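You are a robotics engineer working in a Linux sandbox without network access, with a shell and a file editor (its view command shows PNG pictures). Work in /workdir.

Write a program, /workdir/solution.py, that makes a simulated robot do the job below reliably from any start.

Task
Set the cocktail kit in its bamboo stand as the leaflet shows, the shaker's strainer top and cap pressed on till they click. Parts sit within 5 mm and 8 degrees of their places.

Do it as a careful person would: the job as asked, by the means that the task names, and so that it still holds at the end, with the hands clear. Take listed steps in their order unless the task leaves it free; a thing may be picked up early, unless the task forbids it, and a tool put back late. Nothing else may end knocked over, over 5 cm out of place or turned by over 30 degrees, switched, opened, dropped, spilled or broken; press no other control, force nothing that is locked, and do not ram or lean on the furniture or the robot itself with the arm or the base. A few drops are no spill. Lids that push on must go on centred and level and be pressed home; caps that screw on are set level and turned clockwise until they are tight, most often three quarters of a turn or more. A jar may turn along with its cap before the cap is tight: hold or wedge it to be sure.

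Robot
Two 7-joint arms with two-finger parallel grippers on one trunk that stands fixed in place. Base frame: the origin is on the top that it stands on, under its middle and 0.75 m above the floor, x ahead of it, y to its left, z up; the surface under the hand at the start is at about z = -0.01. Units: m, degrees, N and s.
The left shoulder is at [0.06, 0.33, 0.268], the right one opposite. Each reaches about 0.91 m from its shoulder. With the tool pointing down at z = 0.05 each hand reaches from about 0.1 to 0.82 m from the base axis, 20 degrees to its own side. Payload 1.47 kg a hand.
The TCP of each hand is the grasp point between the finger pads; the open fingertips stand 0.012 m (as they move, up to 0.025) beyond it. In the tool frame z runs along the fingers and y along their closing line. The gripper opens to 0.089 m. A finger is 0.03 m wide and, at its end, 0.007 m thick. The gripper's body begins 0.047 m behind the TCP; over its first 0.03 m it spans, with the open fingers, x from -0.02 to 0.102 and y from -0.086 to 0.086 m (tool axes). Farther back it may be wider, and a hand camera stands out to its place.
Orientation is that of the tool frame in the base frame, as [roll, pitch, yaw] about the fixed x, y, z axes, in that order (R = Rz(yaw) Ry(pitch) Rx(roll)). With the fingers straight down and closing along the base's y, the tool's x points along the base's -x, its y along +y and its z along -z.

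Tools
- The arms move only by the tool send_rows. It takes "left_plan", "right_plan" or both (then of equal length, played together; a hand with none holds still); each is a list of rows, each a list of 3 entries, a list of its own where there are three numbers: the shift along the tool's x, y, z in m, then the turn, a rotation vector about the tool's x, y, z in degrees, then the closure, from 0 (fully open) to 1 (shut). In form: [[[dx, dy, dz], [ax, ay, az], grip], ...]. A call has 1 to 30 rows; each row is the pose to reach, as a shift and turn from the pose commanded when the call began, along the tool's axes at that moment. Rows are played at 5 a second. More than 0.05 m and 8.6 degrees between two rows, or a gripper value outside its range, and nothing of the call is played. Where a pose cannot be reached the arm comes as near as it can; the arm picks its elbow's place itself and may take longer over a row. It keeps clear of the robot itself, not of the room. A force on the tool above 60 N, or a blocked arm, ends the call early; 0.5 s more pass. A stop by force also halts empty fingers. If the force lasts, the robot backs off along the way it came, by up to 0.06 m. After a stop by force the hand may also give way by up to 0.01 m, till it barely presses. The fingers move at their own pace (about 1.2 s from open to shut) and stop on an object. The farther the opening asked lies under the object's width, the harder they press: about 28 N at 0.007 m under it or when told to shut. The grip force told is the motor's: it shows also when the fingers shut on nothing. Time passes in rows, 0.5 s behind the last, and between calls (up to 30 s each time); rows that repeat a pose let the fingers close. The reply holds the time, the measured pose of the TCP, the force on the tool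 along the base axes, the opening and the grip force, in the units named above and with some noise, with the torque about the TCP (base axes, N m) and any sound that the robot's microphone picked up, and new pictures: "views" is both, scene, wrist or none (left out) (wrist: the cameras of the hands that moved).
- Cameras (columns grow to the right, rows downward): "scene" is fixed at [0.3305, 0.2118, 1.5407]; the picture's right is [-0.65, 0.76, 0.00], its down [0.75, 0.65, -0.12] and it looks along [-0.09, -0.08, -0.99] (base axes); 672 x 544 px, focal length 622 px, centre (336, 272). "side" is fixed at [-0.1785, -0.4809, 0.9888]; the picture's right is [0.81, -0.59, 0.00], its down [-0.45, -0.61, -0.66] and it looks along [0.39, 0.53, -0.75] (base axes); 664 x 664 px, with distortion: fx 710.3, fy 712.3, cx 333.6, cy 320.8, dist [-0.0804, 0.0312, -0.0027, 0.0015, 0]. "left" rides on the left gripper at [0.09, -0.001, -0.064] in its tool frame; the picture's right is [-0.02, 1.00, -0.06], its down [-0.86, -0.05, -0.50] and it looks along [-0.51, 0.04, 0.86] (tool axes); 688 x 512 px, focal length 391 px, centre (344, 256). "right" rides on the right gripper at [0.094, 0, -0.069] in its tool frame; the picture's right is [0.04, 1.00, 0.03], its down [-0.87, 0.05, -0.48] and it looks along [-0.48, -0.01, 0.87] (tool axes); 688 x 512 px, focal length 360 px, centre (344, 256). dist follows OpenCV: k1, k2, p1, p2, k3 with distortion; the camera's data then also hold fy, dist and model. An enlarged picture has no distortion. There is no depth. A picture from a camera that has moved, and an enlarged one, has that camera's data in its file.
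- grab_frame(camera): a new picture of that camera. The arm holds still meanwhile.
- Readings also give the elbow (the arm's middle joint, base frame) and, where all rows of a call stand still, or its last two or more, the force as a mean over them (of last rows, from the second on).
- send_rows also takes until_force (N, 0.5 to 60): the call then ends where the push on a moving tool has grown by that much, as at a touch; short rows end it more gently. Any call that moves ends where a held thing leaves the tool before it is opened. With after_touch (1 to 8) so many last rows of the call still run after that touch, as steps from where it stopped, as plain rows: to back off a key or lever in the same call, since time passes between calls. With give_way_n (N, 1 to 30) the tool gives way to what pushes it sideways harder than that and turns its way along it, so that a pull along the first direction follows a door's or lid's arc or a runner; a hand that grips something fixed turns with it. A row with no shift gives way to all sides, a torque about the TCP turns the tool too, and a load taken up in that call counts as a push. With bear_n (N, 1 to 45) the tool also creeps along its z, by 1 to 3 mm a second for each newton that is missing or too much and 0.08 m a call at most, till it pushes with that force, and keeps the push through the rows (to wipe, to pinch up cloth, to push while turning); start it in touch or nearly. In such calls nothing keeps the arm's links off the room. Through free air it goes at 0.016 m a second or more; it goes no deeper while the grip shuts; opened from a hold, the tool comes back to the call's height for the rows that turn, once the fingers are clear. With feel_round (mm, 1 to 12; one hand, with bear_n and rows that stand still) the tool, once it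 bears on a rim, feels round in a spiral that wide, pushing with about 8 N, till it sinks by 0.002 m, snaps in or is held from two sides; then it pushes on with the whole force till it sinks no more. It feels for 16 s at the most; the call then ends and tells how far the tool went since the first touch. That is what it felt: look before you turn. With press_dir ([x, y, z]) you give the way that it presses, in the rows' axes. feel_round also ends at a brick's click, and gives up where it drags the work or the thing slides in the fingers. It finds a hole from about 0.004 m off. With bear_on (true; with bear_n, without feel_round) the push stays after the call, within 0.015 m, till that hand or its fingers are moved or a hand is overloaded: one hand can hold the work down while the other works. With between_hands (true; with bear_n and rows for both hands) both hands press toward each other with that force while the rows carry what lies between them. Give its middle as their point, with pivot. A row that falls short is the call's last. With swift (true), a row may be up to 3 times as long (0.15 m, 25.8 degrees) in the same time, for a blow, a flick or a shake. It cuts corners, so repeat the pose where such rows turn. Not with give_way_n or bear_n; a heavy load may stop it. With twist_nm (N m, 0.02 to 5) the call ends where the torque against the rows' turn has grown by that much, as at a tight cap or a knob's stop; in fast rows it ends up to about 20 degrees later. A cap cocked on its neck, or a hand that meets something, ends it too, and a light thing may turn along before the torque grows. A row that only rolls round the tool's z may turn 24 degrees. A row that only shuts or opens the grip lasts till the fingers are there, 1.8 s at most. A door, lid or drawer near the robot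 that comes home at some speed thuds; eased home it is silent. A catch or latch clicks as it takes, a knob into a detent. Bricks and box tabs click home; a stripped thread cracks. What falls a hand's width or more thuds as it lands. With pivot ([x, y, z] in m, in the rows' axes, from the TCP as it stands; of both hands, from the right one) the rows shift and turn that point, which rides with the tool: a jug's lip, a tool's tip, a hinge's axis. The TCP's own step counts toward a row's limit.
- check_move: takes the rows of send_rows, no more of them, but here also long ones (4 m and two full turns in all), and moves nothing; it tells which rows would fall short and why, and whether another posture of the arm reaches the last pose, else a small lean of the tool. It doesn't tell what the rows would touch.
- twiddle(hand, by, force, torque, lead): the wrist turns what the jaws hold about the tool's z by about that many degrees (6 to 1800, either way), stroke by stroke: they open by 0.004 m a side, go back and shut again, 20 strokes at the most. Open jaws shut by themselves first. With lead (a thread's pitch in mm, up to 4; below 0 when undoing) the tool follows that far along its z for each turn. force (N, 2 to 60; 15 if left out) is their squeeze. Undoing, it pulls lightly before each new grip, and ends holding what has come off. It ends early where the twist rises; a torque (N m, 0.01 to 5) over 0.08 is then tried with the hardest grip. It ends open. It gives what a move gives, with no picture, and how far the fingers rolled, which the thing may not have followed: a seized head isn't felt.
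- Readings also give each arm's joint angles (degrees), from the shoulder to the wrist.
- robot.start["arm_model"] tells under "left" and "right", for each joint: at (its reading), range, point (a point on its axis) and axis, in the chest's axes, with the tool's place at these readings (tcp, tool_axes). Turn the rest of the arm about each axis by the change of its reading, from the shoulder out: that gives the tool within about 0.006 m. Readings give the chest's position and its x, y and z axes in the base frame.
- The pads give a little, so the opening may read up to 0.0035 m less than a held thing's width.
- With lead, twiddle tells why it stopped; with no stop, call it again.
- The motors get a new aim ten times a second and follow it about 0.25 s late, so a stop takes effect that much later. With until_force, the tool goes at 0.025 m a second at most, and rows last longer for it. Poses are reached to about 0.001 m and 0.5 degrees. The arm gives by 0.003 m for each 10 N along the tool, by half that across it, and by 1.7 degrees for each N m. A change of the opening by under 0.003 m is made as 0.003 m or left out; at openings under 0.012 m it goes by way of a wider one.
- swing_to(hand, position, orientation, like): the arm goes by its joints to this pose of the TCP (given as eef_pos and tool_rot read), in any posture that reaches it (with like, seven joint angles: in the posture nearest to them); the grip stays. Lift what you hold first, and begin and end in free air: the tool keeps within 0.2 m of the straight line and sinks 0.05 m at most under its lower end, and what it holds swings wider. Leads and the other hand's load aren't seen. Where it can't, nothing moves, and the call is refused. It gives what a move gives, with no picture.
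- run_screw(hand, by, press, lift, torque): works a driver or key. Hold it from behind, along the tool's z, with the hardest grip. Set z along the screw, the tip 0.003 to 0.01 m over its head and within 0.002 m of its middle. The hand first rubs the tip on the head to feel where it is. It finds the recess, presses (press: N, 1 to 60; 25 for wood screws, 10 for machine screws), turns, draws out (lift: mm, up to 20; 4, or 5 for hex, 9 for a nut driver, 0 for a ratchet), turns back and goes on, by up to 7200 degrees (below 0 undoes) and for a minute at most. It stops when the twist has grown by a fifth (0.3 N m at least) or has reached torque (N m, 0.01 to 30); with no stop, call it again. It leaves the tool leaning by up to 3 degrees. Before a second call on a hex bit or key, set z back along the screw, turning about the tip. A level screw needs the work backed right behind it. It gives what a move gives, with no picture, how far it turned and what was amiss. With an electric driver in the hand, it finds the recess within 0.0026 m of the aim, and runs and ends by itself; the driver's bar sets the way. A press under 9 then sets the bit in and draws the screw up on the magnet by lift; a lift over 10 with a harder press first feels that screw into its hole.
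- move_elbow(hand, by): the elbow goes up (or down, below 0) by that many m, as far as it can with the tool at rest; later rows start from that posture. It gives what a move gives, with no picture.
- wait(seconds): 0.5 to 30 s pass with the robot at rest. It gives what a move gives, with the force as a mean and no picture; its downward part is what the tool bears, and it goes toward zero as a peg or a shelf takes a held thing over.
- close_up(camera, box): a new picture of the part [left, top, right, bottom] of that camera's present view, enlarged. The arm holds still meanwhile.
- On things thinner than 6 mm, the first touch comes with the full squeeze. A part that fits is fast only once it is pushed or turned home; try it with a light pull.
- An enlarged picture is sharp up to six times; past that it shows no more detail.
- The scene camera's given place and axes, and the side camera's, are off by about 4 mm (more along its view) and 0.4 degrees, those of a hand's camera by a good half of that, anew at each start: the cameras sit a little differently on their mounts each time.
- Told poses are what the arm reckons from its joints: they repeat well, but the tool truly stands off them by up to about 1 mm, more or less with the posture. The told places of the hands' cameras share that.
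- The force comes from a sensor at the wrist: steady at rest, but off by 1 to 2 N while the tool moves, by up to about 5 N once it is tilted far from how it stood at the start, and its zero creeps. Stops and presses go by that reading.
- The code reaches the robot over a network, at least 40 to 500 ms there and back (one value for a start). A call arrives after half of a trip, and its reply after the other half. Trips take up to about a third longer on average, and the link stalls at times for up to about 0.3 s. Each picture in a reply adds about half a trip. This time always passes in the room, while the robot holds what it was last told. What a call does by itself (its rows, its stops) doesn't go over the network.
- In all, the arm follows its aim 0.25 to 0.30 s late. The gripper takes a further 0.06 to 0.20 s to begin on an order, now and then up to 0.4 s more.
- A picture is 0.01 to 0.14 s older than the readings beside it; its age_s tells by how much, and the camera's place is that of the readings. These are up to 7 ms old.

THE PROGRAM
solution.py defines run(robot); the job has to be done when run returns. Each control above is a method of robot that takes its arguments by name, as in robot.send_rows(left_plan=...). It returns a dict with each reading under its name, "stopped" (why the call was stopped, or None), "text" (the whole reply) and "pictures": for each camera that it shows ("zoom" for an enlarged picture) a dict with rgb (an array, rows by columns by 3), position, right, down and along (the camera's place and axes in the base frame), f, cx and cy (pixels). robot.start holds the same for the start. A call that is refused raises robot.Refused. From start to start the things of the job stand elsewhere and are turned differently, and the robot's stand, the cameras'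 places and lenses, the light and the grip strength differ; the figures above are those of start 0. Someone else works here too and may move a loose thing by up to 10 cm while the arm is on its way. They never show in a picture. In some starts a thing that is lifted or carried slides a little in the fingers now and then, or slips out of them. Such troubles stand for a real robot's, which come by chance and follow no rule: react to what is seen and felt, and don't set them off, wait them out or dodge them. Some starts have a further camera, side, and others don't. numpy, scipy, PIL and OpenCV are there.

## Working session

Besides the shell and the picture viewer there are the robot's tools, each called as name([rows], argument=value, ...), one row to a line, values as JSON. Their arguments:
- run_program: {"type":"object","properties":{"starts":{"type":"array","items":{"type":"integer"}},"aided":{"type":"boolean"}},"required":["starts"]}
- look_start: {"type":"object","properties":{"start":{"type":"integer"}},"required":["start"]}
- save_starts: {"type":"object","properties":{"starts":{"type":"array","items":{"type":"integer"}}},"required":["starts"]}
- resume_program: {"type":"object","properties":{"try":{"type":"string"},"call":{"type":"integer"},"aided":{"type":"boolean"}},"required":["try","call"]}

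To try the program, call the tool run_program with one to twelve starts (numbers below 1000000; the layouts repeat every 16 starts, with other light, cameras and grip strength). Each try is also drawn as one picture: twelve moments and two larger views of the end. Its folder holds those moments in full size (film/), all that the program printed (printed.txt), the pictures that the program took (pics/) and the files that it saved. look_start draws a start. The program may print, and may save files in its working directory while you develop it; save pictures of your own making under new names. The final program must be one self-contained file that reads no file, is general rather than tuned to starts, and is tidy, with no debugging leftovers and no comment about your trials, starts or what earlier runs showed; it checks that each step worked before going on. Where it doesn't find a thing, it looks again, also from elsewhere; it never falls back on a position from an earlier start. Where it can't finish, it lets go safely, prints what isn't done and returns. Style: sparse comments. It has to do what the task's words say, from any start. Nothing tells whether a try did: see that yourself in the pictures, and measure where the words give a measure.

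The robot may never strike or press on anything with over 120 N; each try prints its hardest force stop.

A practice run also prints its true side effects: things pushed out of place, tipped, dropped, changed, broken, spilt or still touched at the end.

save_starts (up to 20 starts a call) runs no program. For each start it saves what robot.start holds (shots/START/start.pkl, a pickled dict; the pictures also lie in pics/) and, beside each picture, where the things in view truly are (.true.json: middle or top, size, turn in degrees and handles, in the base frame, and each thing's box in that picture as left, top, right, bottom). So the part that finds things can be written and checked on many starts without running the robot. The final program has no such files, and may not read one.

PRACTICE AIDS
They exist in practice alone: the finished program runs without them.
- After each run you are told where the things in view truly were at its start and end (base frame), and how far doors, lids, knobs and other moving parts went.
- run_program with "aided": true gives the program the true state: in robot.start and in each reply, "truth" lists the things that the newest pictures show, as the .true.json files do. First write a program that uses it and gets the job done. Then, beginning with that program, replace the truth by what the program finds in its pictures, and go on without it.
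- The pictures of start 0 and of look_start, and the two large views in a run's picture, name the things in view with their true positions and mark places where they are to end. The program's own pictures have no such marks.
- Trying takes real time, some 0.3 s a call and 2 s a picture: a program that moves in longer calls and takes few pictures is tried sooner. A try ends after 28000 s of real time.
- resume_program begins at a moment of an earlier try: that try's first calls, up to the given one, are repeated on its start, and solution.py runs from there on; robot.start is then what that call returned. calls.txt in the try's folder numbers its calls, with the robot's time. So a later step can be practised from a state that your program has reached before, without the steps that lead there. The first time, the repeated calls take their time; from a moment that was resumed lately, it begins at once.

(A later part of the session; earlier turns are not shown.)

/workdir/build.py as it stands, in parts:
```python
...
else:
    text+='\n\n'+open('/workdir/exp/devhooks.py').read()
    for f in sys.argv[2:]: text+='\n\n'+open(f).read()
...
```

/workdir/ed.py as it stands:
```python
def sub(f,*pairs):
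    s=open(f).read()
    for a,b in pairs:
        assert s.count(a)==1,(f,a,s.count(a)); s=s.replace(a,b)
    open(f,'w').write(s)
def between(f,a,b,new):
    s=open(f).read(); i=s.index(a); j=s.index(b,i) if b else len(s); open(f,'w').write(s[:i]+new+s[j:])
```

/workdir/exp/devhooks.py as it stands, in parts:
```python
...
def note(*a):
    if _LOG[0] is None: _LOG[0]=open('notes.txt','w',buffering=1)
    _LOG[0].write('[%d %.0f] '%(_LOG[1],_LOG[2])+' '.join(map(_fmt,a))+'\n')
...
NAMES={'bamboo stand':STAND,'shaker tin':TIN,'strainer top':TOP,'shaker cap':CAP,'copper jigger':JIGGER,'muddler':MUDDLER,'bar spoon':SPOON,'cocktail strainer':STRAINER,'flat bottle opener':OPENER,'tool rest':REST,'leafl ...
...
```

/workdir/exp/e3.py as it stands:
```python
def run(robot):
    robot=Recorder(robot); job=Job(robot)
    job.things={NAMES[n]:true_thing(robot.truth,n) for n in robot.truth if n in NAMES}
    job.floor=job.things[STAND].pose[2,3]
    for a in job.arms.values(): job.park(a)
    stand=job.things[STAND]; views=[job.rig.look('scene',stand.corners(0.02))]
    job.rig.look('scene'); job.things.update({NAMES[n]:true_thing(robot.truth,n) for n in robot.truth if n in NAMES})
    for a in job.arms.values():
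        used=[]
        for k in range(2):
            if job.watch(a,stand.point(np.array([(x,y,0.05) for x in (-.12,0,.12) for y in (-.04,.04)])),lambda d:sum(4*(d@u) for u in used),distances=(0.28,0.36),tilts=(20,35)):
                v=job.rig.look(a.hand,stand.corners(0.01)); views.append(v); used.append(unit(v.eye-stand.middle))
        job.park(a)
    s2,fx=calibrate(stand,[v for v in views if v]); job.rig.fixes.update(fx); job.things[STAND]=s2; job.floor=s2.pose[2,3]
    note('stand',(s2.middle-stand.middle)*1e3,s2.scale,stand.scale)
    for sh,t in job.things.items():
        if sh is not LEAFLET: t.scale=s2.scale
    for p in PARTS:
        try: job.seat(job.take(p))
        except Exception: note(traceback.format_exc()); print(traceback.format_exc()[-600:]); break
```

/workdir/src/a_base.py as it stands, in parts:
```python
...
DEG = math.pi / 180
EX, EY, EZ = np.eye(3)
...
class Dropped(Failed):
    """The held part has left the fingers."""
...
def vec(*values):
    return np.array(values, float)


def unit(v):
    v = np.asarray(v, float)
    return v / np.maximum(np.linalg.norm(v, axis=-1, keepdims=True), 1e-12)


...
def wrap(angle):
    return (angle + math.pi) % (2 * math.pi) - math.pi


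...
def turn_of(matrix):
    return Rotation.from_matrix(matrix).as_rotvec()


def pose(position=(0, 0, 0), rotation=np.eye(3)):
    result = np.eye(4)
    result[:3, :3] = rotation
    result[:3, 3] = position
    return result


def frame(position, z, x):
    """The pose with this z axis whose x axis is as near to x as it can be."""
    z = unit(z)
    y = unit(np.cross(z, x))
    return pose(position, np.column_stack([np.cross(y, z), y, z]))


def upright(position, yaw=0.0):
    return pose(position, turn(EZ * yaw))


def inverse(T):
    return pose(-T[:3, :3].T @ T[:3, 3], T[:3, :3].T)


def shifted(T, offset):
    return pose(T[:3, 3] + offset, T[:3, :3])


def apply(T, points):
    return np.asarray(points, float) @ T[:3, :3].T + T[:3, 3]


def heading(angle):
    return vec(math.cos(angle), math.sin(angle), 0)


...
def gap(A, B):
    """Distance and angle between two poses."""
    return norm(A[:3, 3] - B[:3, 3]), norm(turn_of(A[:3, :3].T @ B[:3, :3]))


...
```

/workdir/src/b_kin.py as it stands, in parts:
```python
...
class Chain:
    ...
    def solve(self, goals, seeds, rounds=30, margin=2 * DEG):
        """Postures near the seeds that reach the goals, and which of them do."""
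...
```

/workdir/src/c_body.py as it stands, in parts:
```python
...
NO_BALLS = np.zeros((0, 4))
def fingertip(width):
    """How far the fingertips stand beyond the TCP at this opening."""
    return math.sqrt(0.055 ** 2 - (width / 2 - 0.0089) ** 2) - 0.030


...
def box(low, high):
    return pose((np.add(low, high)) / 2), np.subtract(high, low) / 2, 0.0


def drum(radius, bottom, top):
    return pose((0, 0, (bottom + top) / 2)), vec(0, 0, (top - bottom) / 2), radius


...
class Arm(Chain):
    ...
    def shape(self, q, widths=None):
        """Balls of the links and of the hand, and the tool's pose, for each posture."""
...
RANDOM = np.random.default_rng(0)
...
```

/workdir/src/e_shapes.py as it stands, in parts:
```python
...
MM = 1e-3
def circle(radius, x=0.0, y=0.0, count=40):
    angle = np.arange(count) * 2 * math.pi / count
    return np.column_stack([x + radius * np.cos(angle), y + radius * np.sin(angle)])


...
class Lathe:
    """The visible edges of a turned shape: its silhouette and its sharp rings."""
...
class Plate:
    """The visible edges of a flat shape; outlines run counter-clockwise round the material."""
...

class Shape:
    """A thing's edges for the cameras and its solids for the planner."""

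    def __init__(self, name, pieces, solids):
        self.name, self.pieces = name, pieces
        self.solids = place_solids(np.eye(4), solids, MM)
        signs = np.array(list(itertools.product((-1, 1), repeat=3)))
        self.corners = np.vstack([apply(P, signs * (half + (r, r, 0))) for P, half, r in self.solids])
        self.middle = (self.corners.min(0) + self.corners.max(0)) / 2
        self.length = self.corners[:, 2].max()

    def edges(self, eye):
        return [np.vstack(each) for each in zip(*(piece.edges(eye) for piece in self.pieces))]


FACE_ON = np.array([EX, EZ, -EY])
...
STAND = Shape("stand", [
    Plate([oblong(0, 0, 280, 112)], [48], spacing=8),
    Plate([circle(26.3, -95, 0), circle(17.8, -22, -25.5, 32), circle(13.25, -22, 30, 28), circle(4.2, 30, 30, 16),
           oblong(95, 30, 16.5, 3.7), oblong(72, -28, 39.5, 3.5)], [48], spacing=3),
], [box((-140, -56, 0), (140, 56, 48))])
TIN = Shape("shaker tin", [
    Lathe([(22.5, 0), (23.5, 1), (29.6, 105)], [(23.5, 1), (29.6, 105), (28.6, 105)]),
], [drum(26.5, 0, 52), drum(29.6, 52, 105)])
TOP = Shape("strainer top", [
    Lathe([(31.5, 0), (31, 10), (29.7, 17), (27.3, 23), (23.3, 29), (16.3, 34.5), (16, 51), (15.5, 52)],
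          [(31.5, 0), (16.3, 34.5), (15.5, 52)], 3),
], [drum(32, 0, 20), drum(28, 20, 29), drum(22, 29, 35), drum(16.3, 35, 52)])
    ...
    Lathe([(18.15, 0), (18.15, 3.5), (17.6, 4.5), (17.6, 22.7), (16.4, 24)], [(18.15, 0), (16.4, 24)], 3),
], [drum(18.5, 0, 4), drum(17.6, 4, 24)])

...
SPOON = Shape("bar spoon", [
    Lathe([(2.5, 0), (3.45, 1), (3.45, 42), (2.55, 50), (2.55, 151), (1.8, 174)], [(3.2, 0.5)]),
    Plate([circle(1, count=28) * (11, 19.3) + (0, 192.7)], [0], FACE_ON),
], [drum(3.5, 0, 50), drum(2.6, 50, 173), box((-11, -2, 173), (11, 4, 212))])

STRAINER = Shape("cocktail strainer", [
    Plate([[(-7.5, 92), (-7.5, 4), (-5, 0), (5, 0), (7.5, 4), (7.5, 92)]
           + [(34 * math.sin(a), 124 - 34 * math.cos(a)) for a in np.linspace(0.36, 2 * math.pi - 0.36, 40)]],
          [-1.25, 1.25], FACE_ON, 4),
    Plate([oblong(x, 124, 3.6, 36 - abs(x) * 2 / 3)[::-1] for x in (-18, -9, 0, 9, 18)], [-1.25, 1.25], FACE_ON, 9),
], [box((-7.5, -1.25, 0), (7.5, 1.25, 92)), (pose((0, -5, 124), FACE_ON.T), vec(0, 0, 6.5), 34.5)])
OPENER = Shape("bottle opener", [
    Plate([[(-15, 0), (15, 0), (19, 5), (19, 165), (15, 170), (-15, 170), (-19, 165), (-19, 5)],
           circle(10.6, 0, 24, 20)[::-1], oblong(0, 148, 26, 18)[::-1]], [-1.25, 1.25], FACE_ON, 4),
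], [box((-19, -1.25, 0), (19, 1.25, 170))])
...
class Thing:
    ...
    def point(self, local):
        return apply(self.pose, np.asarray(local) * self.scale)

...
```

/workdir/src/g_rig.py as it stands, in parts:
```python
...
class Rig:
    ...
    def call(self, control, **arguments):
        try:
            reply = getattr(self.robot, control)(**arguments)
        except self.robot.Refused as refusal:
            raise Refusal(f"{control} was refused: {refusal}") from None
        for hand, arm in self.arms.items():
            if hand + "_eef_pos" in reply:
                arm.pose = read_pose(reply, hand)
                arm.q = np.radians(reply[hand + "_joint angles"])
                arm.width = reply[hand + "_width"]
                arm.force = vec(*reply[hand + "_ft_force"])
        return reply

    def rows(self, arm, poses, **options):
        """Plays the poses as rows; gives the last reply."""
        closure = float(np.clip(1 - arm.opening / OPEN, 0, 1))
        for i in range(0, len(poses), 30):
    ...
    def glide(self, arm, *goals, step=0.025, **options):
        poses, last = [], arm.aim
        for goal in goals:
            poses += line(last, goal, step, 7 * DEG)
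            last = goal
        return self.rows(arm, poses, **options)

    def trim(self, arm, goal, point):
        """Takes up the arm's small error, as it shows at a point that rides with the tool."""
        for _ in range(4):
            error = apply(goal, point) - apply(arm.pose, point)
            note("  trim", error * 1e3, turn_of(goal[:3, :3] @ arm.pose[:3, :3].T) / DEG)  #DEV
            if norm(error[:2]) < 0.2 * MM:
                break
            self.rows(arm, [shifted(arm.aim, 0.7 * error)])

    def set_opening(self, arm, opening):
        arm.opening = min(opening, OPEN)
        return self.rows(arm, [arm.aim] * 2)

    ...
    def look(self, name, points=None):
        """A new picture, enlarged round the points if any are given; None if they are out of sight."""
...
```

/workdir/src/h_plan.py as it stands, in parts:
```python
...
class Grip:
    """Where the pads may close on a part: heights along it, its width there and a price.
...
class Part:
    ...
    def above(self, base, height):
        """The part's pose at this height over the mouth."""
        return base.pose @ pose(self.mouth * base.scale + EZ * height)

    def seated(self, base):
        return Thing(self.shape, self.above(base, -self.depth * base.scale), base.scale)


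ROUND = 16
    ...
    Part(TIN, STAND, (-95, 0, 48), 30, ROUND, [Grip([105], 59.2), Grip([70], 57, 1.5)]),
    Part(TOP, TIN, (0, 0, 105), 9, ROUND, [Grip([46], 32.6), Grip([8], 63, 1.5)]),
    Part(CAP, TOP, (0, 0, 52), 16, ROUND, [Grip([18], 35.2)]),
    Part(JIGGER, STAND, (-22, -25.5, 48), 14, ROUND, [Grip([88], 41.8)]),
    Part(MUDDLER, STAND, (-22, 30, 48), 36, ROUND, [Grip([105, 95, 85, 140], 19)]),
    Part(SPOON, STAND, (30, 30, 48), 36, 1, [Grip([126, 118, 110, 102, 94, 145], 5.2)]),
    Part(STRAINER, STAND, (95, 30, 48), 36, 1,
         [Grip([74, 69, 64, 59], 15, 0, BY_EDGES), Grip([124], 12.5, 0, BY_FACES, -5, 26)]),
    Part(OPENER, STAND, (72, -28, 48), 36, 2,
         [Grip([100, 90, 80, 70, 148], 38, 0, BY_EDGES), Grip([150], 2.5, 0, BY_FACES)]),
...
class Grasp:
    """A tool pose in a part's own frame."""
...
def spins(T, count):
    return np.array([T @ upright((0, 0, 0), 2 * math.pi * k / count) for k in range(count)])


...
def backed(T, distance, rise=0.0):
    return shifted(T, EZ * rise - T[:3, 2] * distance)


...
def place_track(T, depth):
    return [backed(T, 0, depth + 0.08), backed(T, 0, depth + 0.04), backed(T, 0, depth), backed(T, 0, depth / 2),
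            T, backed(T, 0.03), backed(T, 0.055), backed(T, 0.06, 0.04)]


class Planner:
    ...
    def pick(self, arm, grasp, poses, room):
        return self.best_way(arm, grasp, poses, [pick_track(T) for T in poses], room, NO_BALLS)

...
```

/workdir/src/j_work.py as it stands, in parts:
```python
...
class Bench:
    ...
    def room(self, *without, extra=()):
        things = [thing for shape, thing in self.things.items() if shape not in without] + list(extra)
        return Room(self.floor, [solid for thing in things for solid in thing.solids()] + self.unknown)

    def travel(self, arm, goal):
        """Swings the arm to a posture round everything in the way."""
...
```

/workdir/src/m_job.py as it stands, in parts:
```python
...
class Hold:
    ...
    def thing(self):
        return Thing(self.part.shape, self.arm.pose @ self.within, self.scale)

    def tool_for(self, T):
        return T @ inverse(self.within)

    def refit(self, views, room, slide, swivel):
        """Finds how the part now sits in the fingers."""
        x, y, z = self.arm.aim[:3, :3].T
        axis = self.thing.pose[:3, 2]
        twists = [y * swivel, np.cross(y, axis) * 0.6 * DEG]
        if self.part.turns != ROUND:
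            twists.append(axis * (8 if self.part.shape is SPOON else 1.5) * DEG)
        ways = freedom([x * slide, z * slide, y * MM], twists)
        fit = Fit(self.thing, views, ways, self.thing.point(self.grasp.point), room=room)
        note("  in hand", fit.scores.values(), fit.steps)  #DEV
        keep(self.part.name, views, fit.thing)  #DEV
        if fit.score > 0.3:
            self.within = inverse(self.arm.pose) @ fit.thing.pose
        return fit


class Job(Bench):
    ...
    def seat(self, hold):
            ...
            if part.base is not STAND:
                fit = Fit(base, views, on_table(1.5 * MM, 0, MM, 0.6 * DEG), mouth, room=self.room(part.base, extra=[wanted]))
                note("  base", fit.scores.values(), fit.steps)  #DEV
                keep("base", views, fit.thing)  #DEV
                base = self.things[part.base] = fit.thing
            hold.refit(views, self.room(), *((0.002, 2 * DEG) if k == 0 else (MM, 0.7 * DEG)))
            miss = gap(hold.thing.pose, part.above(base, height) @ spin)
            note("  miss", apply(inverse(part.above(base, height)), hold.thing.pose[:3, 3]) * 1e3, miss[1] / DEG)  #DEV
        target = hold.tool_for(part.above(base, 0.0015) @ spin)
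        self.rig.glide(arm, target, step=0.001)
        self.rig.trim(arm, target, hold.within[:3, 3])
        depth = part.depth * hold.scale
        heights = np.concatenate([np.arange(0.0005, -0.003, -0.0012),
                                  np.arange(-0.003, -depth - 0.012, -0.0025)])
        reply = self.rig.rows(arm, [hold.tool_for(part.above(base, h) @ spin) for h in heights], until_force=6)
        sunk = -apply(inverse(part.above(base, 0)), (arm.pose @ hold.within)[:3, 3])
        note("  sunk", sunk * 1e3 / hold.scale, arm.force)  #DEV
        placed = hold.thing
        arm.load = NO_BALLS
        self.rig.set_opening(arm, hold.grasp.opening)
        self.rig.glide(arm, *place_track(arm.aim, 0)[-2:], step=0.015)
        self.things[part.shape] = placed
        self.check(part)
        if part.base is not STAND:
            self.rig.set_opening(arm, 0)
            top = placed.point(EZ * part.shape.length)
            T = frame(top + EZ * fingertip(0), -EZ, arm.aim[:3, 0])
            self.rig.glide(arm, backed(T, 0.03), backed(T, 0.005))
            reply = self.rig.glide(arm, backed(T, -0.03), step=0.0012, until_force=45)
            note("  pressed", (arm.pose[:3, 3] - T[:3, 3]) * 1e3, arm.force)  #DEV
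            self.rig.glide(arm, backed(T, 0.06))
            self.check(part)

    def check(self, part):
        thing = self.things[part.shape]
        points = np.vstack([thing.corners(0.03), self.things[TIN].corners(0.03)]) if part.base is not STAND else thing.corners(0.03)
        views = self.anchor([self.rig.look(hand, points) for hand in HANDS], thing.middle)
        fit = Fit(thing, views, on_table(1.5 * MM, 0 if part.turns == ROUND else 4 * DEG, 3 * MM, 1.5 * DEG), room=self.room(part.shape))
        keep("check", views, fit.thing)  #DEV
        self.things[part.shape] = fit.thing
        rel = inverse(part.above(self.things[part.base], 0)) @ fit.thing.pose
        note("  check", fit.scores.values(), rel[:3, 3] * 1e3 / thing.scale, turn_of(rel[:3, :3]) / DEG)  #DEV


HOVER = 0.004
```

View /workdir/v/a.png

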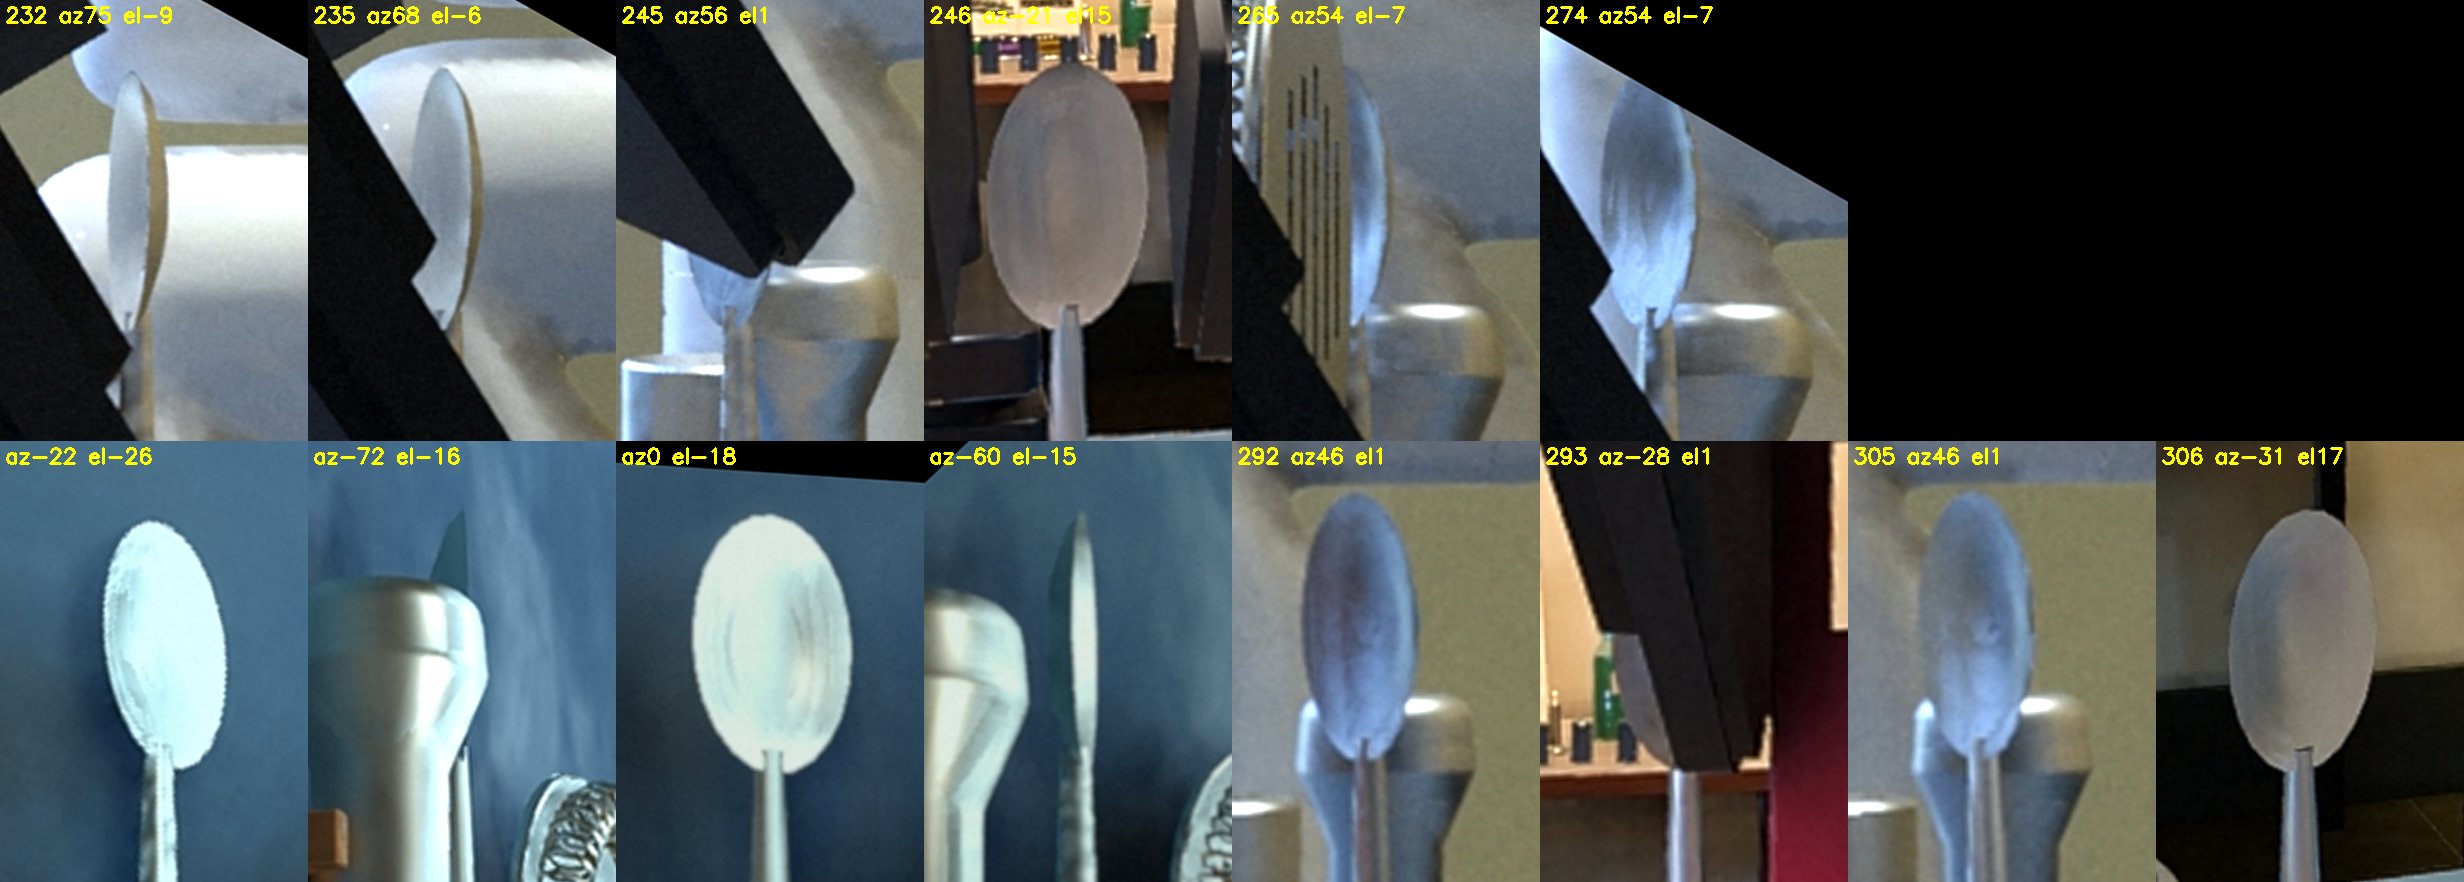

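```bash
cd /workdir && python3 - <<'E'
from ed import *
sub('src/e_shapes.py',('''class Shape:''','''class Stretched:
    """A piece under a linear map."""

    def __init__(self, piece, matrix, origin):
        self.piece, self.matrix, self.origin = piece, matrix, vec(*origin) * MM

    def edges(self, eye):
        points, tangents = self.piece.edges(np.linalg.solve(self.matrix, eye - self.origin))
        return points @ self.matrix.T + self.origin, unit(tangents @ self.matrix.T)


class Shape:'''),
('''    Plate([circle(1, count=28) * (11, 19.3) + (0, 192.7)], [0], FACE_ON),
''','''    Stretched(Lathe([(1, 0), (4, 0.5), (7, 1.6), (9.5, 3.2), (11.4, 5)], [(11.4, 5)], 2),
              FACE_ON.T * (1, 1.68, 1), (0, 4.4, 193)),
'''),('box((-11, -2, 173), (11, 4, 212))','box((-11.4, -1, 173), (11.4, 4.5, 212))'),
('[drum(18.5, 0, 4), drum(17.6, 4, 24)]','[drum(19, 0, 24)]'))
sub('src/h_plan.py',('(0, 0, 105), 9','(0, 0, 105), 8.4'),('Grip([18], 35.2)','Grip([18], 38.5)'),('(-22, 30, 48), 36','(-22, 30, 48), 38'),
('(30, 30, 48), 36','(30, 30, 48), 38'),('(95, 30, 48), 36','(95, 30, 48), 38'),('(72, -28, 48), 36','(72, -28, 48), 38'))
sub('src/g_rig.py',('''                arm.force = vec(*reply[hand + "_ft_force"])
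''','''                arm.force = vec(*reply[hand + "_ft_force"])
        if "left the tool" in (reply["stopped"] or ""):
            for arm in self.arms.values():
                arm.aim = arm.pose
            raise Dropped("it slipped out of the fingers")
'''))
between('src/g_rig.py','    def trim','    def set_opening','')
between('src/m_job.py','        target = hold.tool_for(part.above(base, 0.0015)','    def check','''        depth = part.depth * hold.scale
        off = heading(RANDOM.uniform(0, 7)) * 1.3 * MM
        note("  offset", off * 1e3)

        def tool(h, side=0.0):
            return hold.tool_for(part.above(base, h) @ pose(off + side) @ spin)

        def where():
            return apply(inverse(part.above(base, 0)), hold.thing.pose[:3, 3])

        reply = self.rig.rows(arm, [tool(h) for h in np.arange(HOVER, -0.005, -0.001)], until_force=4)
        note("  first", where() * 1e3, arm.force)
        if where()[2] > -0.0025:
            if MODE(self) == 0:
                reply = self.rig.rows(arm, [arm.aim] * 3, bear_n=7, feel_round=3, press_dir=(-arm.aim[2, :3]).tolist())
                arm.aim = arm.pose
            else:
                h = where()[2]
                sides = [heading(k * 50 * DEG) * r for k, r in enumerate(np.linspace(0.5, 2.2, 24) * MM)]
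                self.rig.rows(arm, [tool(h - 0.0013, side) for side in sides] + [tool(h - 0.0013)], until_force=14)
                note("  stirred", where() * 1e3, arm.force)
                self.rig.rows(arm, [tool(z) for z in np.arange(h - 0.002, -0.006, -0.001)], until_force=4)
            note("  felt", where() * 1e3, arm.force)
            off = where() * (1, 1, 0)
        if where()[2] > -0.0025:
            off = off * 0
            self.rig.glide(arm, backed(arm.aim, 0, 0.004))
            self.rig.rows(arm, [tool(h) for h in np.arange(HOVER, -0.005, -0.001)], until_force=4)
            note("  second", where() * 1e3, arm.force)
        self.rig.glide(arm, tool(-depth - 0.012), step=0.0025, until_force=6)
        note("  sunk", where() * 1e3 / hold.scale, arm.force)  #DEV
        placed = hold.thing
        arm.load = NO_BALLS
        self.rig.set_opening(arm, hold.grasp.opening)
        self.rig.glide(arm, *place_track(arm.aim, 0)[-2:], step=0.015)
        self.things[part.shape] = placed
        self.check(part)
        if part.base is not STAND:
            self.rig.set_opening(arm, 0.004)
            top = self.things[part.shape].point(EZ * part.shape.length)
            T = frame(top + EZ * fingertip(0.004), -EZ, arm.aim[:3, 0])
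            self.rig.glide(arm, backed(T, 0.03), backed(T, 0.005))
            zero = arm.force
            self.rig.glide(arm, backed(T, -0.002), step=0.0015)
            for _ in range(12):
                drift = (arm.pose[:3, 3] - T[:3, 3]) * (1, 1, 0)
                reply = self.rig.glide(arm, shifted(arm.aim, -0.0025 * EZ - drift), step=0.001)
                note("  pressed", (arm.pose[:3, 3] - T[:3, 3]) * 1e3, (arm.aim[:3, 3] - T[:3, 3]) * 1e3, arm.force - zero, gap(arm.pose, T)[1] / DEG)  #DEV
                if "snap" in reply["text"] or (arm.force - zero)[2] > 50:
                    break
            self.rig.glide(arm, T, backed(T, 0.06), step=0.012)
            self.check(part)
        if part.shape is SPOON:
            spoon = self.things[SPOON]
            grasp = Grasp(Grip([193], 5.5, offset=1.7), 0, spoon.scale, EX, 0, 1)
            grasp.opening = 0.04
            way = self.planner.pick(arm, grasp, spins(part.seated(base).pose, 2) @ grasp.pose, self.room(SPOON))
            self.rig.set_opening(arm, grasp.opening)
            self.travel(arm, way.postures[0])
            self.rig.glide(arm, backed(way.pose, 0.04), way.pose, step=0.01)
            self.rig.set_opening(arm, 0)
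            note("  pinch", arm.width, arm.force)
            self.check(part)
            self.rig.set_opening(arm, grasp.opening)
            self.rig.glide(arm, backed(way.pose, 0.06))
            self.check(part)

''')
sub('src/m_job.py',('''        if self.part.turns != ROUND:
            twists.append(axis * (8 if self.part.shape is SPOON else 1.5) * DEG)''','''        if self.part.shape in (STRAINER, OPENER):
            twists.append(axis * 1.5 * DEG)'''),
('''turn_of(rel[:3, :3]) / DEG)  #DEV''','''turn_of(rel[:3, :3]) / DEG, tell(self, part))  #DEV'''))
open('exp/devhooks.py','a').write('''def tell(job,part):
    tr=job.rig.robot.truth; n=[k for k in NAMES if NAMES[k] is part.shape][0]
    if n not in tr: return ''
    s=tr['bamboo stand']; t=tr[n]; k=s['size'][0]/0.28
    return 'TRUE %s yaw %d tilt %d'%(apply(inverse(upright(s['centre'],s['yaw']*DEG)),t['centre'])*1e3/k,wrap((t['yaw']-s['yaw'])*DEG)/DEG,t['tilt'])
''')
sub('exp/e3.py',('def run(robot):','''def MODE(job): return int(job.things[STAND].pose[1,3]>0.09)
def run(robot):'''),('''        except Exception: note''','''        except Dropped:
            for a in job.arms.values(): a.load=NO_BALLS
            for _ in range(2): job.rig.call('wait',seconds=1); job.rig.look('scene'); note('dropped',[t for n,t in robot.truth.items() if NAMES.get(n) is p.shape])
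            if p.shape in (TIN,TOP): break
        except Exception: note'''))
E
python3 build.py dev exp/e3.py
```

```text
1676 lines
```

run_program(starts=[5,4,15,13], aided=true)

```text
start 5: the program ran to its end; ended at 147 s after 93 calls; force stops 0; side effects: none; picture: runs/008_start5/film.png
truly, at the start (base frame, m): bamboo stand middle [0.23, 0.118, 0.018], turned 178.0 degrees; shaker tin middle [0.469, 0.121, 0.047], turned 119.0 degrees; copper jigger middle [0.574, 0.193, 0.039], turned -85.0 degrees; muddler middle [0.282, -0.088, 0.017], turned -102.0 degrees; bar spoon middle [0.283, -0.143, 0.01], turned -102.0 degrees; cocktail strainer middle [0.257, -0.218, 0.014], turned -87.0 degrees; flat bottle opener middle [0.246, -0.307, 0.009], turned -119.0 degrees; strainer top middle [0.221, 0.324, 0.02], turned -126.0 degrees; shaker cap middle [0.317, 0.285, 0.005], turned -27.0 degrees; tool rest middle [0.271, -0.196, 0.005], turned -102.0 degrees
truly, at the end (base frame, m): bamboo stand middle [0.23, 0.118, 0.018], turned 178.0 degrees; shaker tin middle [0.329, 0.114, 0.066], turned 110.0 degrees; copper jigger middle [0.574, 0.193, 0.039], turned -85.0 degrees; muddler middle [0.282, -0.088, 0.017], turned -102.0 degrees; bar spoon middle [0.283, -0.143, 0.01], turned -102.0 degrees; cocktail strainer middle [0.257, -0.218, 0.014], turned -87.0 degrees; flat bottle opener middle [0.246, -0.307, 0.009], turned -119.0 degrees; strainer top middle [0.329, 0.114, 0.139], turned -92.0 degrees; shaker cap middle [0.317, 0.285, 0.005], turned -27.0 degrees; leaflet middle [0.658, 0.439, 0.117], turned -92.0 degrees; tool rest middle [0.271, -0.196, 0.005], turned -102.0 degrees

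start 4: the program ran to its end; ended at 117 s after 88 calls; force stops 0; side effects: none; picture: runs/008_start4/film.png
truly, at the start (base frame, m): bamboo stand middle [0.252, 0.083, 0.023], turned -9.0 degrees; shaker tin middle [0.436, 0.3, 0.051], turned -96.0 degrees; copper jigger middle [0.344, 0.296, 0.042], turned -43.0 degrees; muddler middle [0.326, -0.159, 0.022], turned -128.0 degrees; bar spoon middle [0.304, -0.206, 0.015], turned -128.0 degrees; cocktail strainer middle [0.26, -0.261, 0.019], turned -128.0 degrees; flat bottle opener middle [0.208, -0.318, 0.014], turned -142.0 degrees; strainer top middle [0.287, 0.431, 0.025], turned -69.0 degrees; shaker cap middle [0.23, 0.227, 0.011], turned -51.0 degrees; leaflet middle [0.628, 0.29, 0.14], turned -96.0 degrees; tool rest middle [0.272, -0.246, 0.01], turned -128.0 degrees
truly, at the end (base frame, m): bamboo stand middle [0.252, 0.083, 0.023], turned -9.0 degrees; shaker tin middle [0.161, 0.098, 0.068], turned -165.0 degrees; copper jigger middle [0.344, 0.296, 0.042], turned -43.0 degrees; muddler middle [0.326, -0.159, 0.022], turned -128.0 degrees; bar spoon middle [0.304, -0.206, 0.015], turned -128.0 degrees; cocktail strainer middle [0.26, -0.261, 0.019], turned -128.0 degrees; flat bottle opener middle [0.208, -0.318, 0.014], turned -142.0 degrees; strainer top middle [0.161, 0.098, 0.137], turned -121.0 degrees; shaker cap middle [0.23, 0.227, 0.011], turned -51.0 degrees; tool rest middle [0.272, -0.246, 0.01], turned -128.0 degrees

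start 15: the program ran to its end; ended at 152 s after 94 calls; force stops 0; side effects: none; picture: runs/008_start15/film.png
truly, at the start (base frame, m): bamboo stand middle [0.233, 0.161, 0.015], turned 3.0 degrees; shaker tin middle [0.274, -0.141, 0.045], turned 32.0 degrees; copper jigger middle [0.437, 0.082, 0.036], turned -163.0 degrees; muddler middle [0.472, -0.075, 0.015], turned -111.0 degrees; bar spoon middle [0.465, -0.131, 0.008], turned -111.0 degrees; cocktail strainer middle [0.437, -0.201, 0.012], turned -111.0 degrees; flat bottle opener middle [0.415, -0.285, 0.006], turned -103.0 degrees; strainer top middle [0.441, 0.389, 0.017], turned 46.0 degrees; shaker cap middle [0.285, 0.322, 0.003], turned -138.0 degrees; leaflet middle [0.626, 0.281, 0.117], turned -96.0 degrees; tool rest middle [0.445, -0.182, 0.002], turned -111.0 degrees
truly, at the end (base frame, m): bamboo stand middle [0.233, 0.161, 0.015], turned 3.0 degrees; shaker tin middle [0.133, 0.156, 0.064], turned -178.0 degrees; copper jigger middle [0.437, 0.082, 0.036], turned -163.0 degrees; muddler middle [0.472, -0.075, 0.015], turned -111.0 degrees; bar spoon middle [0.465, -0.131, 0.008], turned -111.0 degrees; cocktail strainer middle [0.437, -0.201, 0.012], turned -111.0 degrees; flat bottle opener middle [0.415, -0.285, 0.006], turned -103.0 degrees; strainer top middle [0.133, 0.156, 0.138], turned 24.0 degrees; shaker cap middle [0.285, 0.322, 0.003], turned -138.0 degrees; tool rest middle [0.445, -0.182, 0.002], turned -111.0 degrees; leaflet middle [0.626, 0.281, 0.117], turned -96.0 degrees

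start 13: the program ran to its end; ended at 140 s after 89 calls; force stops 0; side effects: none; picture: runs/008_start13/film.png
truly, at the start (base frame, m): bamboo stand middle [0.245, -0.075, 0.02], turned -40.0 degrees; shaker tin middle [0.252, 0.289, 0.049], turned 69.0 degrees; copper jigger middle [0.375, 0.121, 0.04], turned 12.0 degrees; muddler middle [0.343, -0.284, 0.019], turned -90.0 degrees; bar spoon middle [0.359, -0.343, 0.012], turned -79.0 degrees; cocktail strainer middle [0.345, -0.418, 0.016], turned -74.0 degrees; flat bottle opener middle [0.348, -0.488, 0.011], turned -79.0 degrees; strainer top middle [0.4, 0.201, 0.022], turned 57.0 degrees; shaker cap middle [0.125, 0.21, 0.008], turned -12.0 degrees; leaflet middle [0.621, 0.112, 0.121], turned -88.0 degrees; tool rest middle [0.355, -0.389, 0.007], turned -90.0 degrees
truly, at the end (base frame, m): bamboo stand middle [0.245, -0.075, 0.02], turned -40.0 degrees; shaker tin middle [0.171, -0.015, 0.067], turned 141.0 degrees; copper jigger middle [0.375, 0.121, 0.04], turned 12.0 degrees; muddler middle [0.343, -0.284, 0.019], turned -90.0 degrees; bar spoon middle [0.359, -0.343, 0.012], turned -79.0 degrees; cocktail strainer middle [0.345, -0.418, 0.016], turned -74.0 degrees; flat bottle opener middle [0.348, -0.488, 0.011], turned -79.0 degrees; strainer top middle [0.171, -0.015, 0.138], turned 28.0 degrees; shaker cap middle [0.125, 0.21, 0.008], turned -12.0 degrees; tool rest middle [0.355, -0.389, 0.007], turned -90.0 degrees; leaflet middle [0.621, 0.112, 0.121], turned -88.0 degrees
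```

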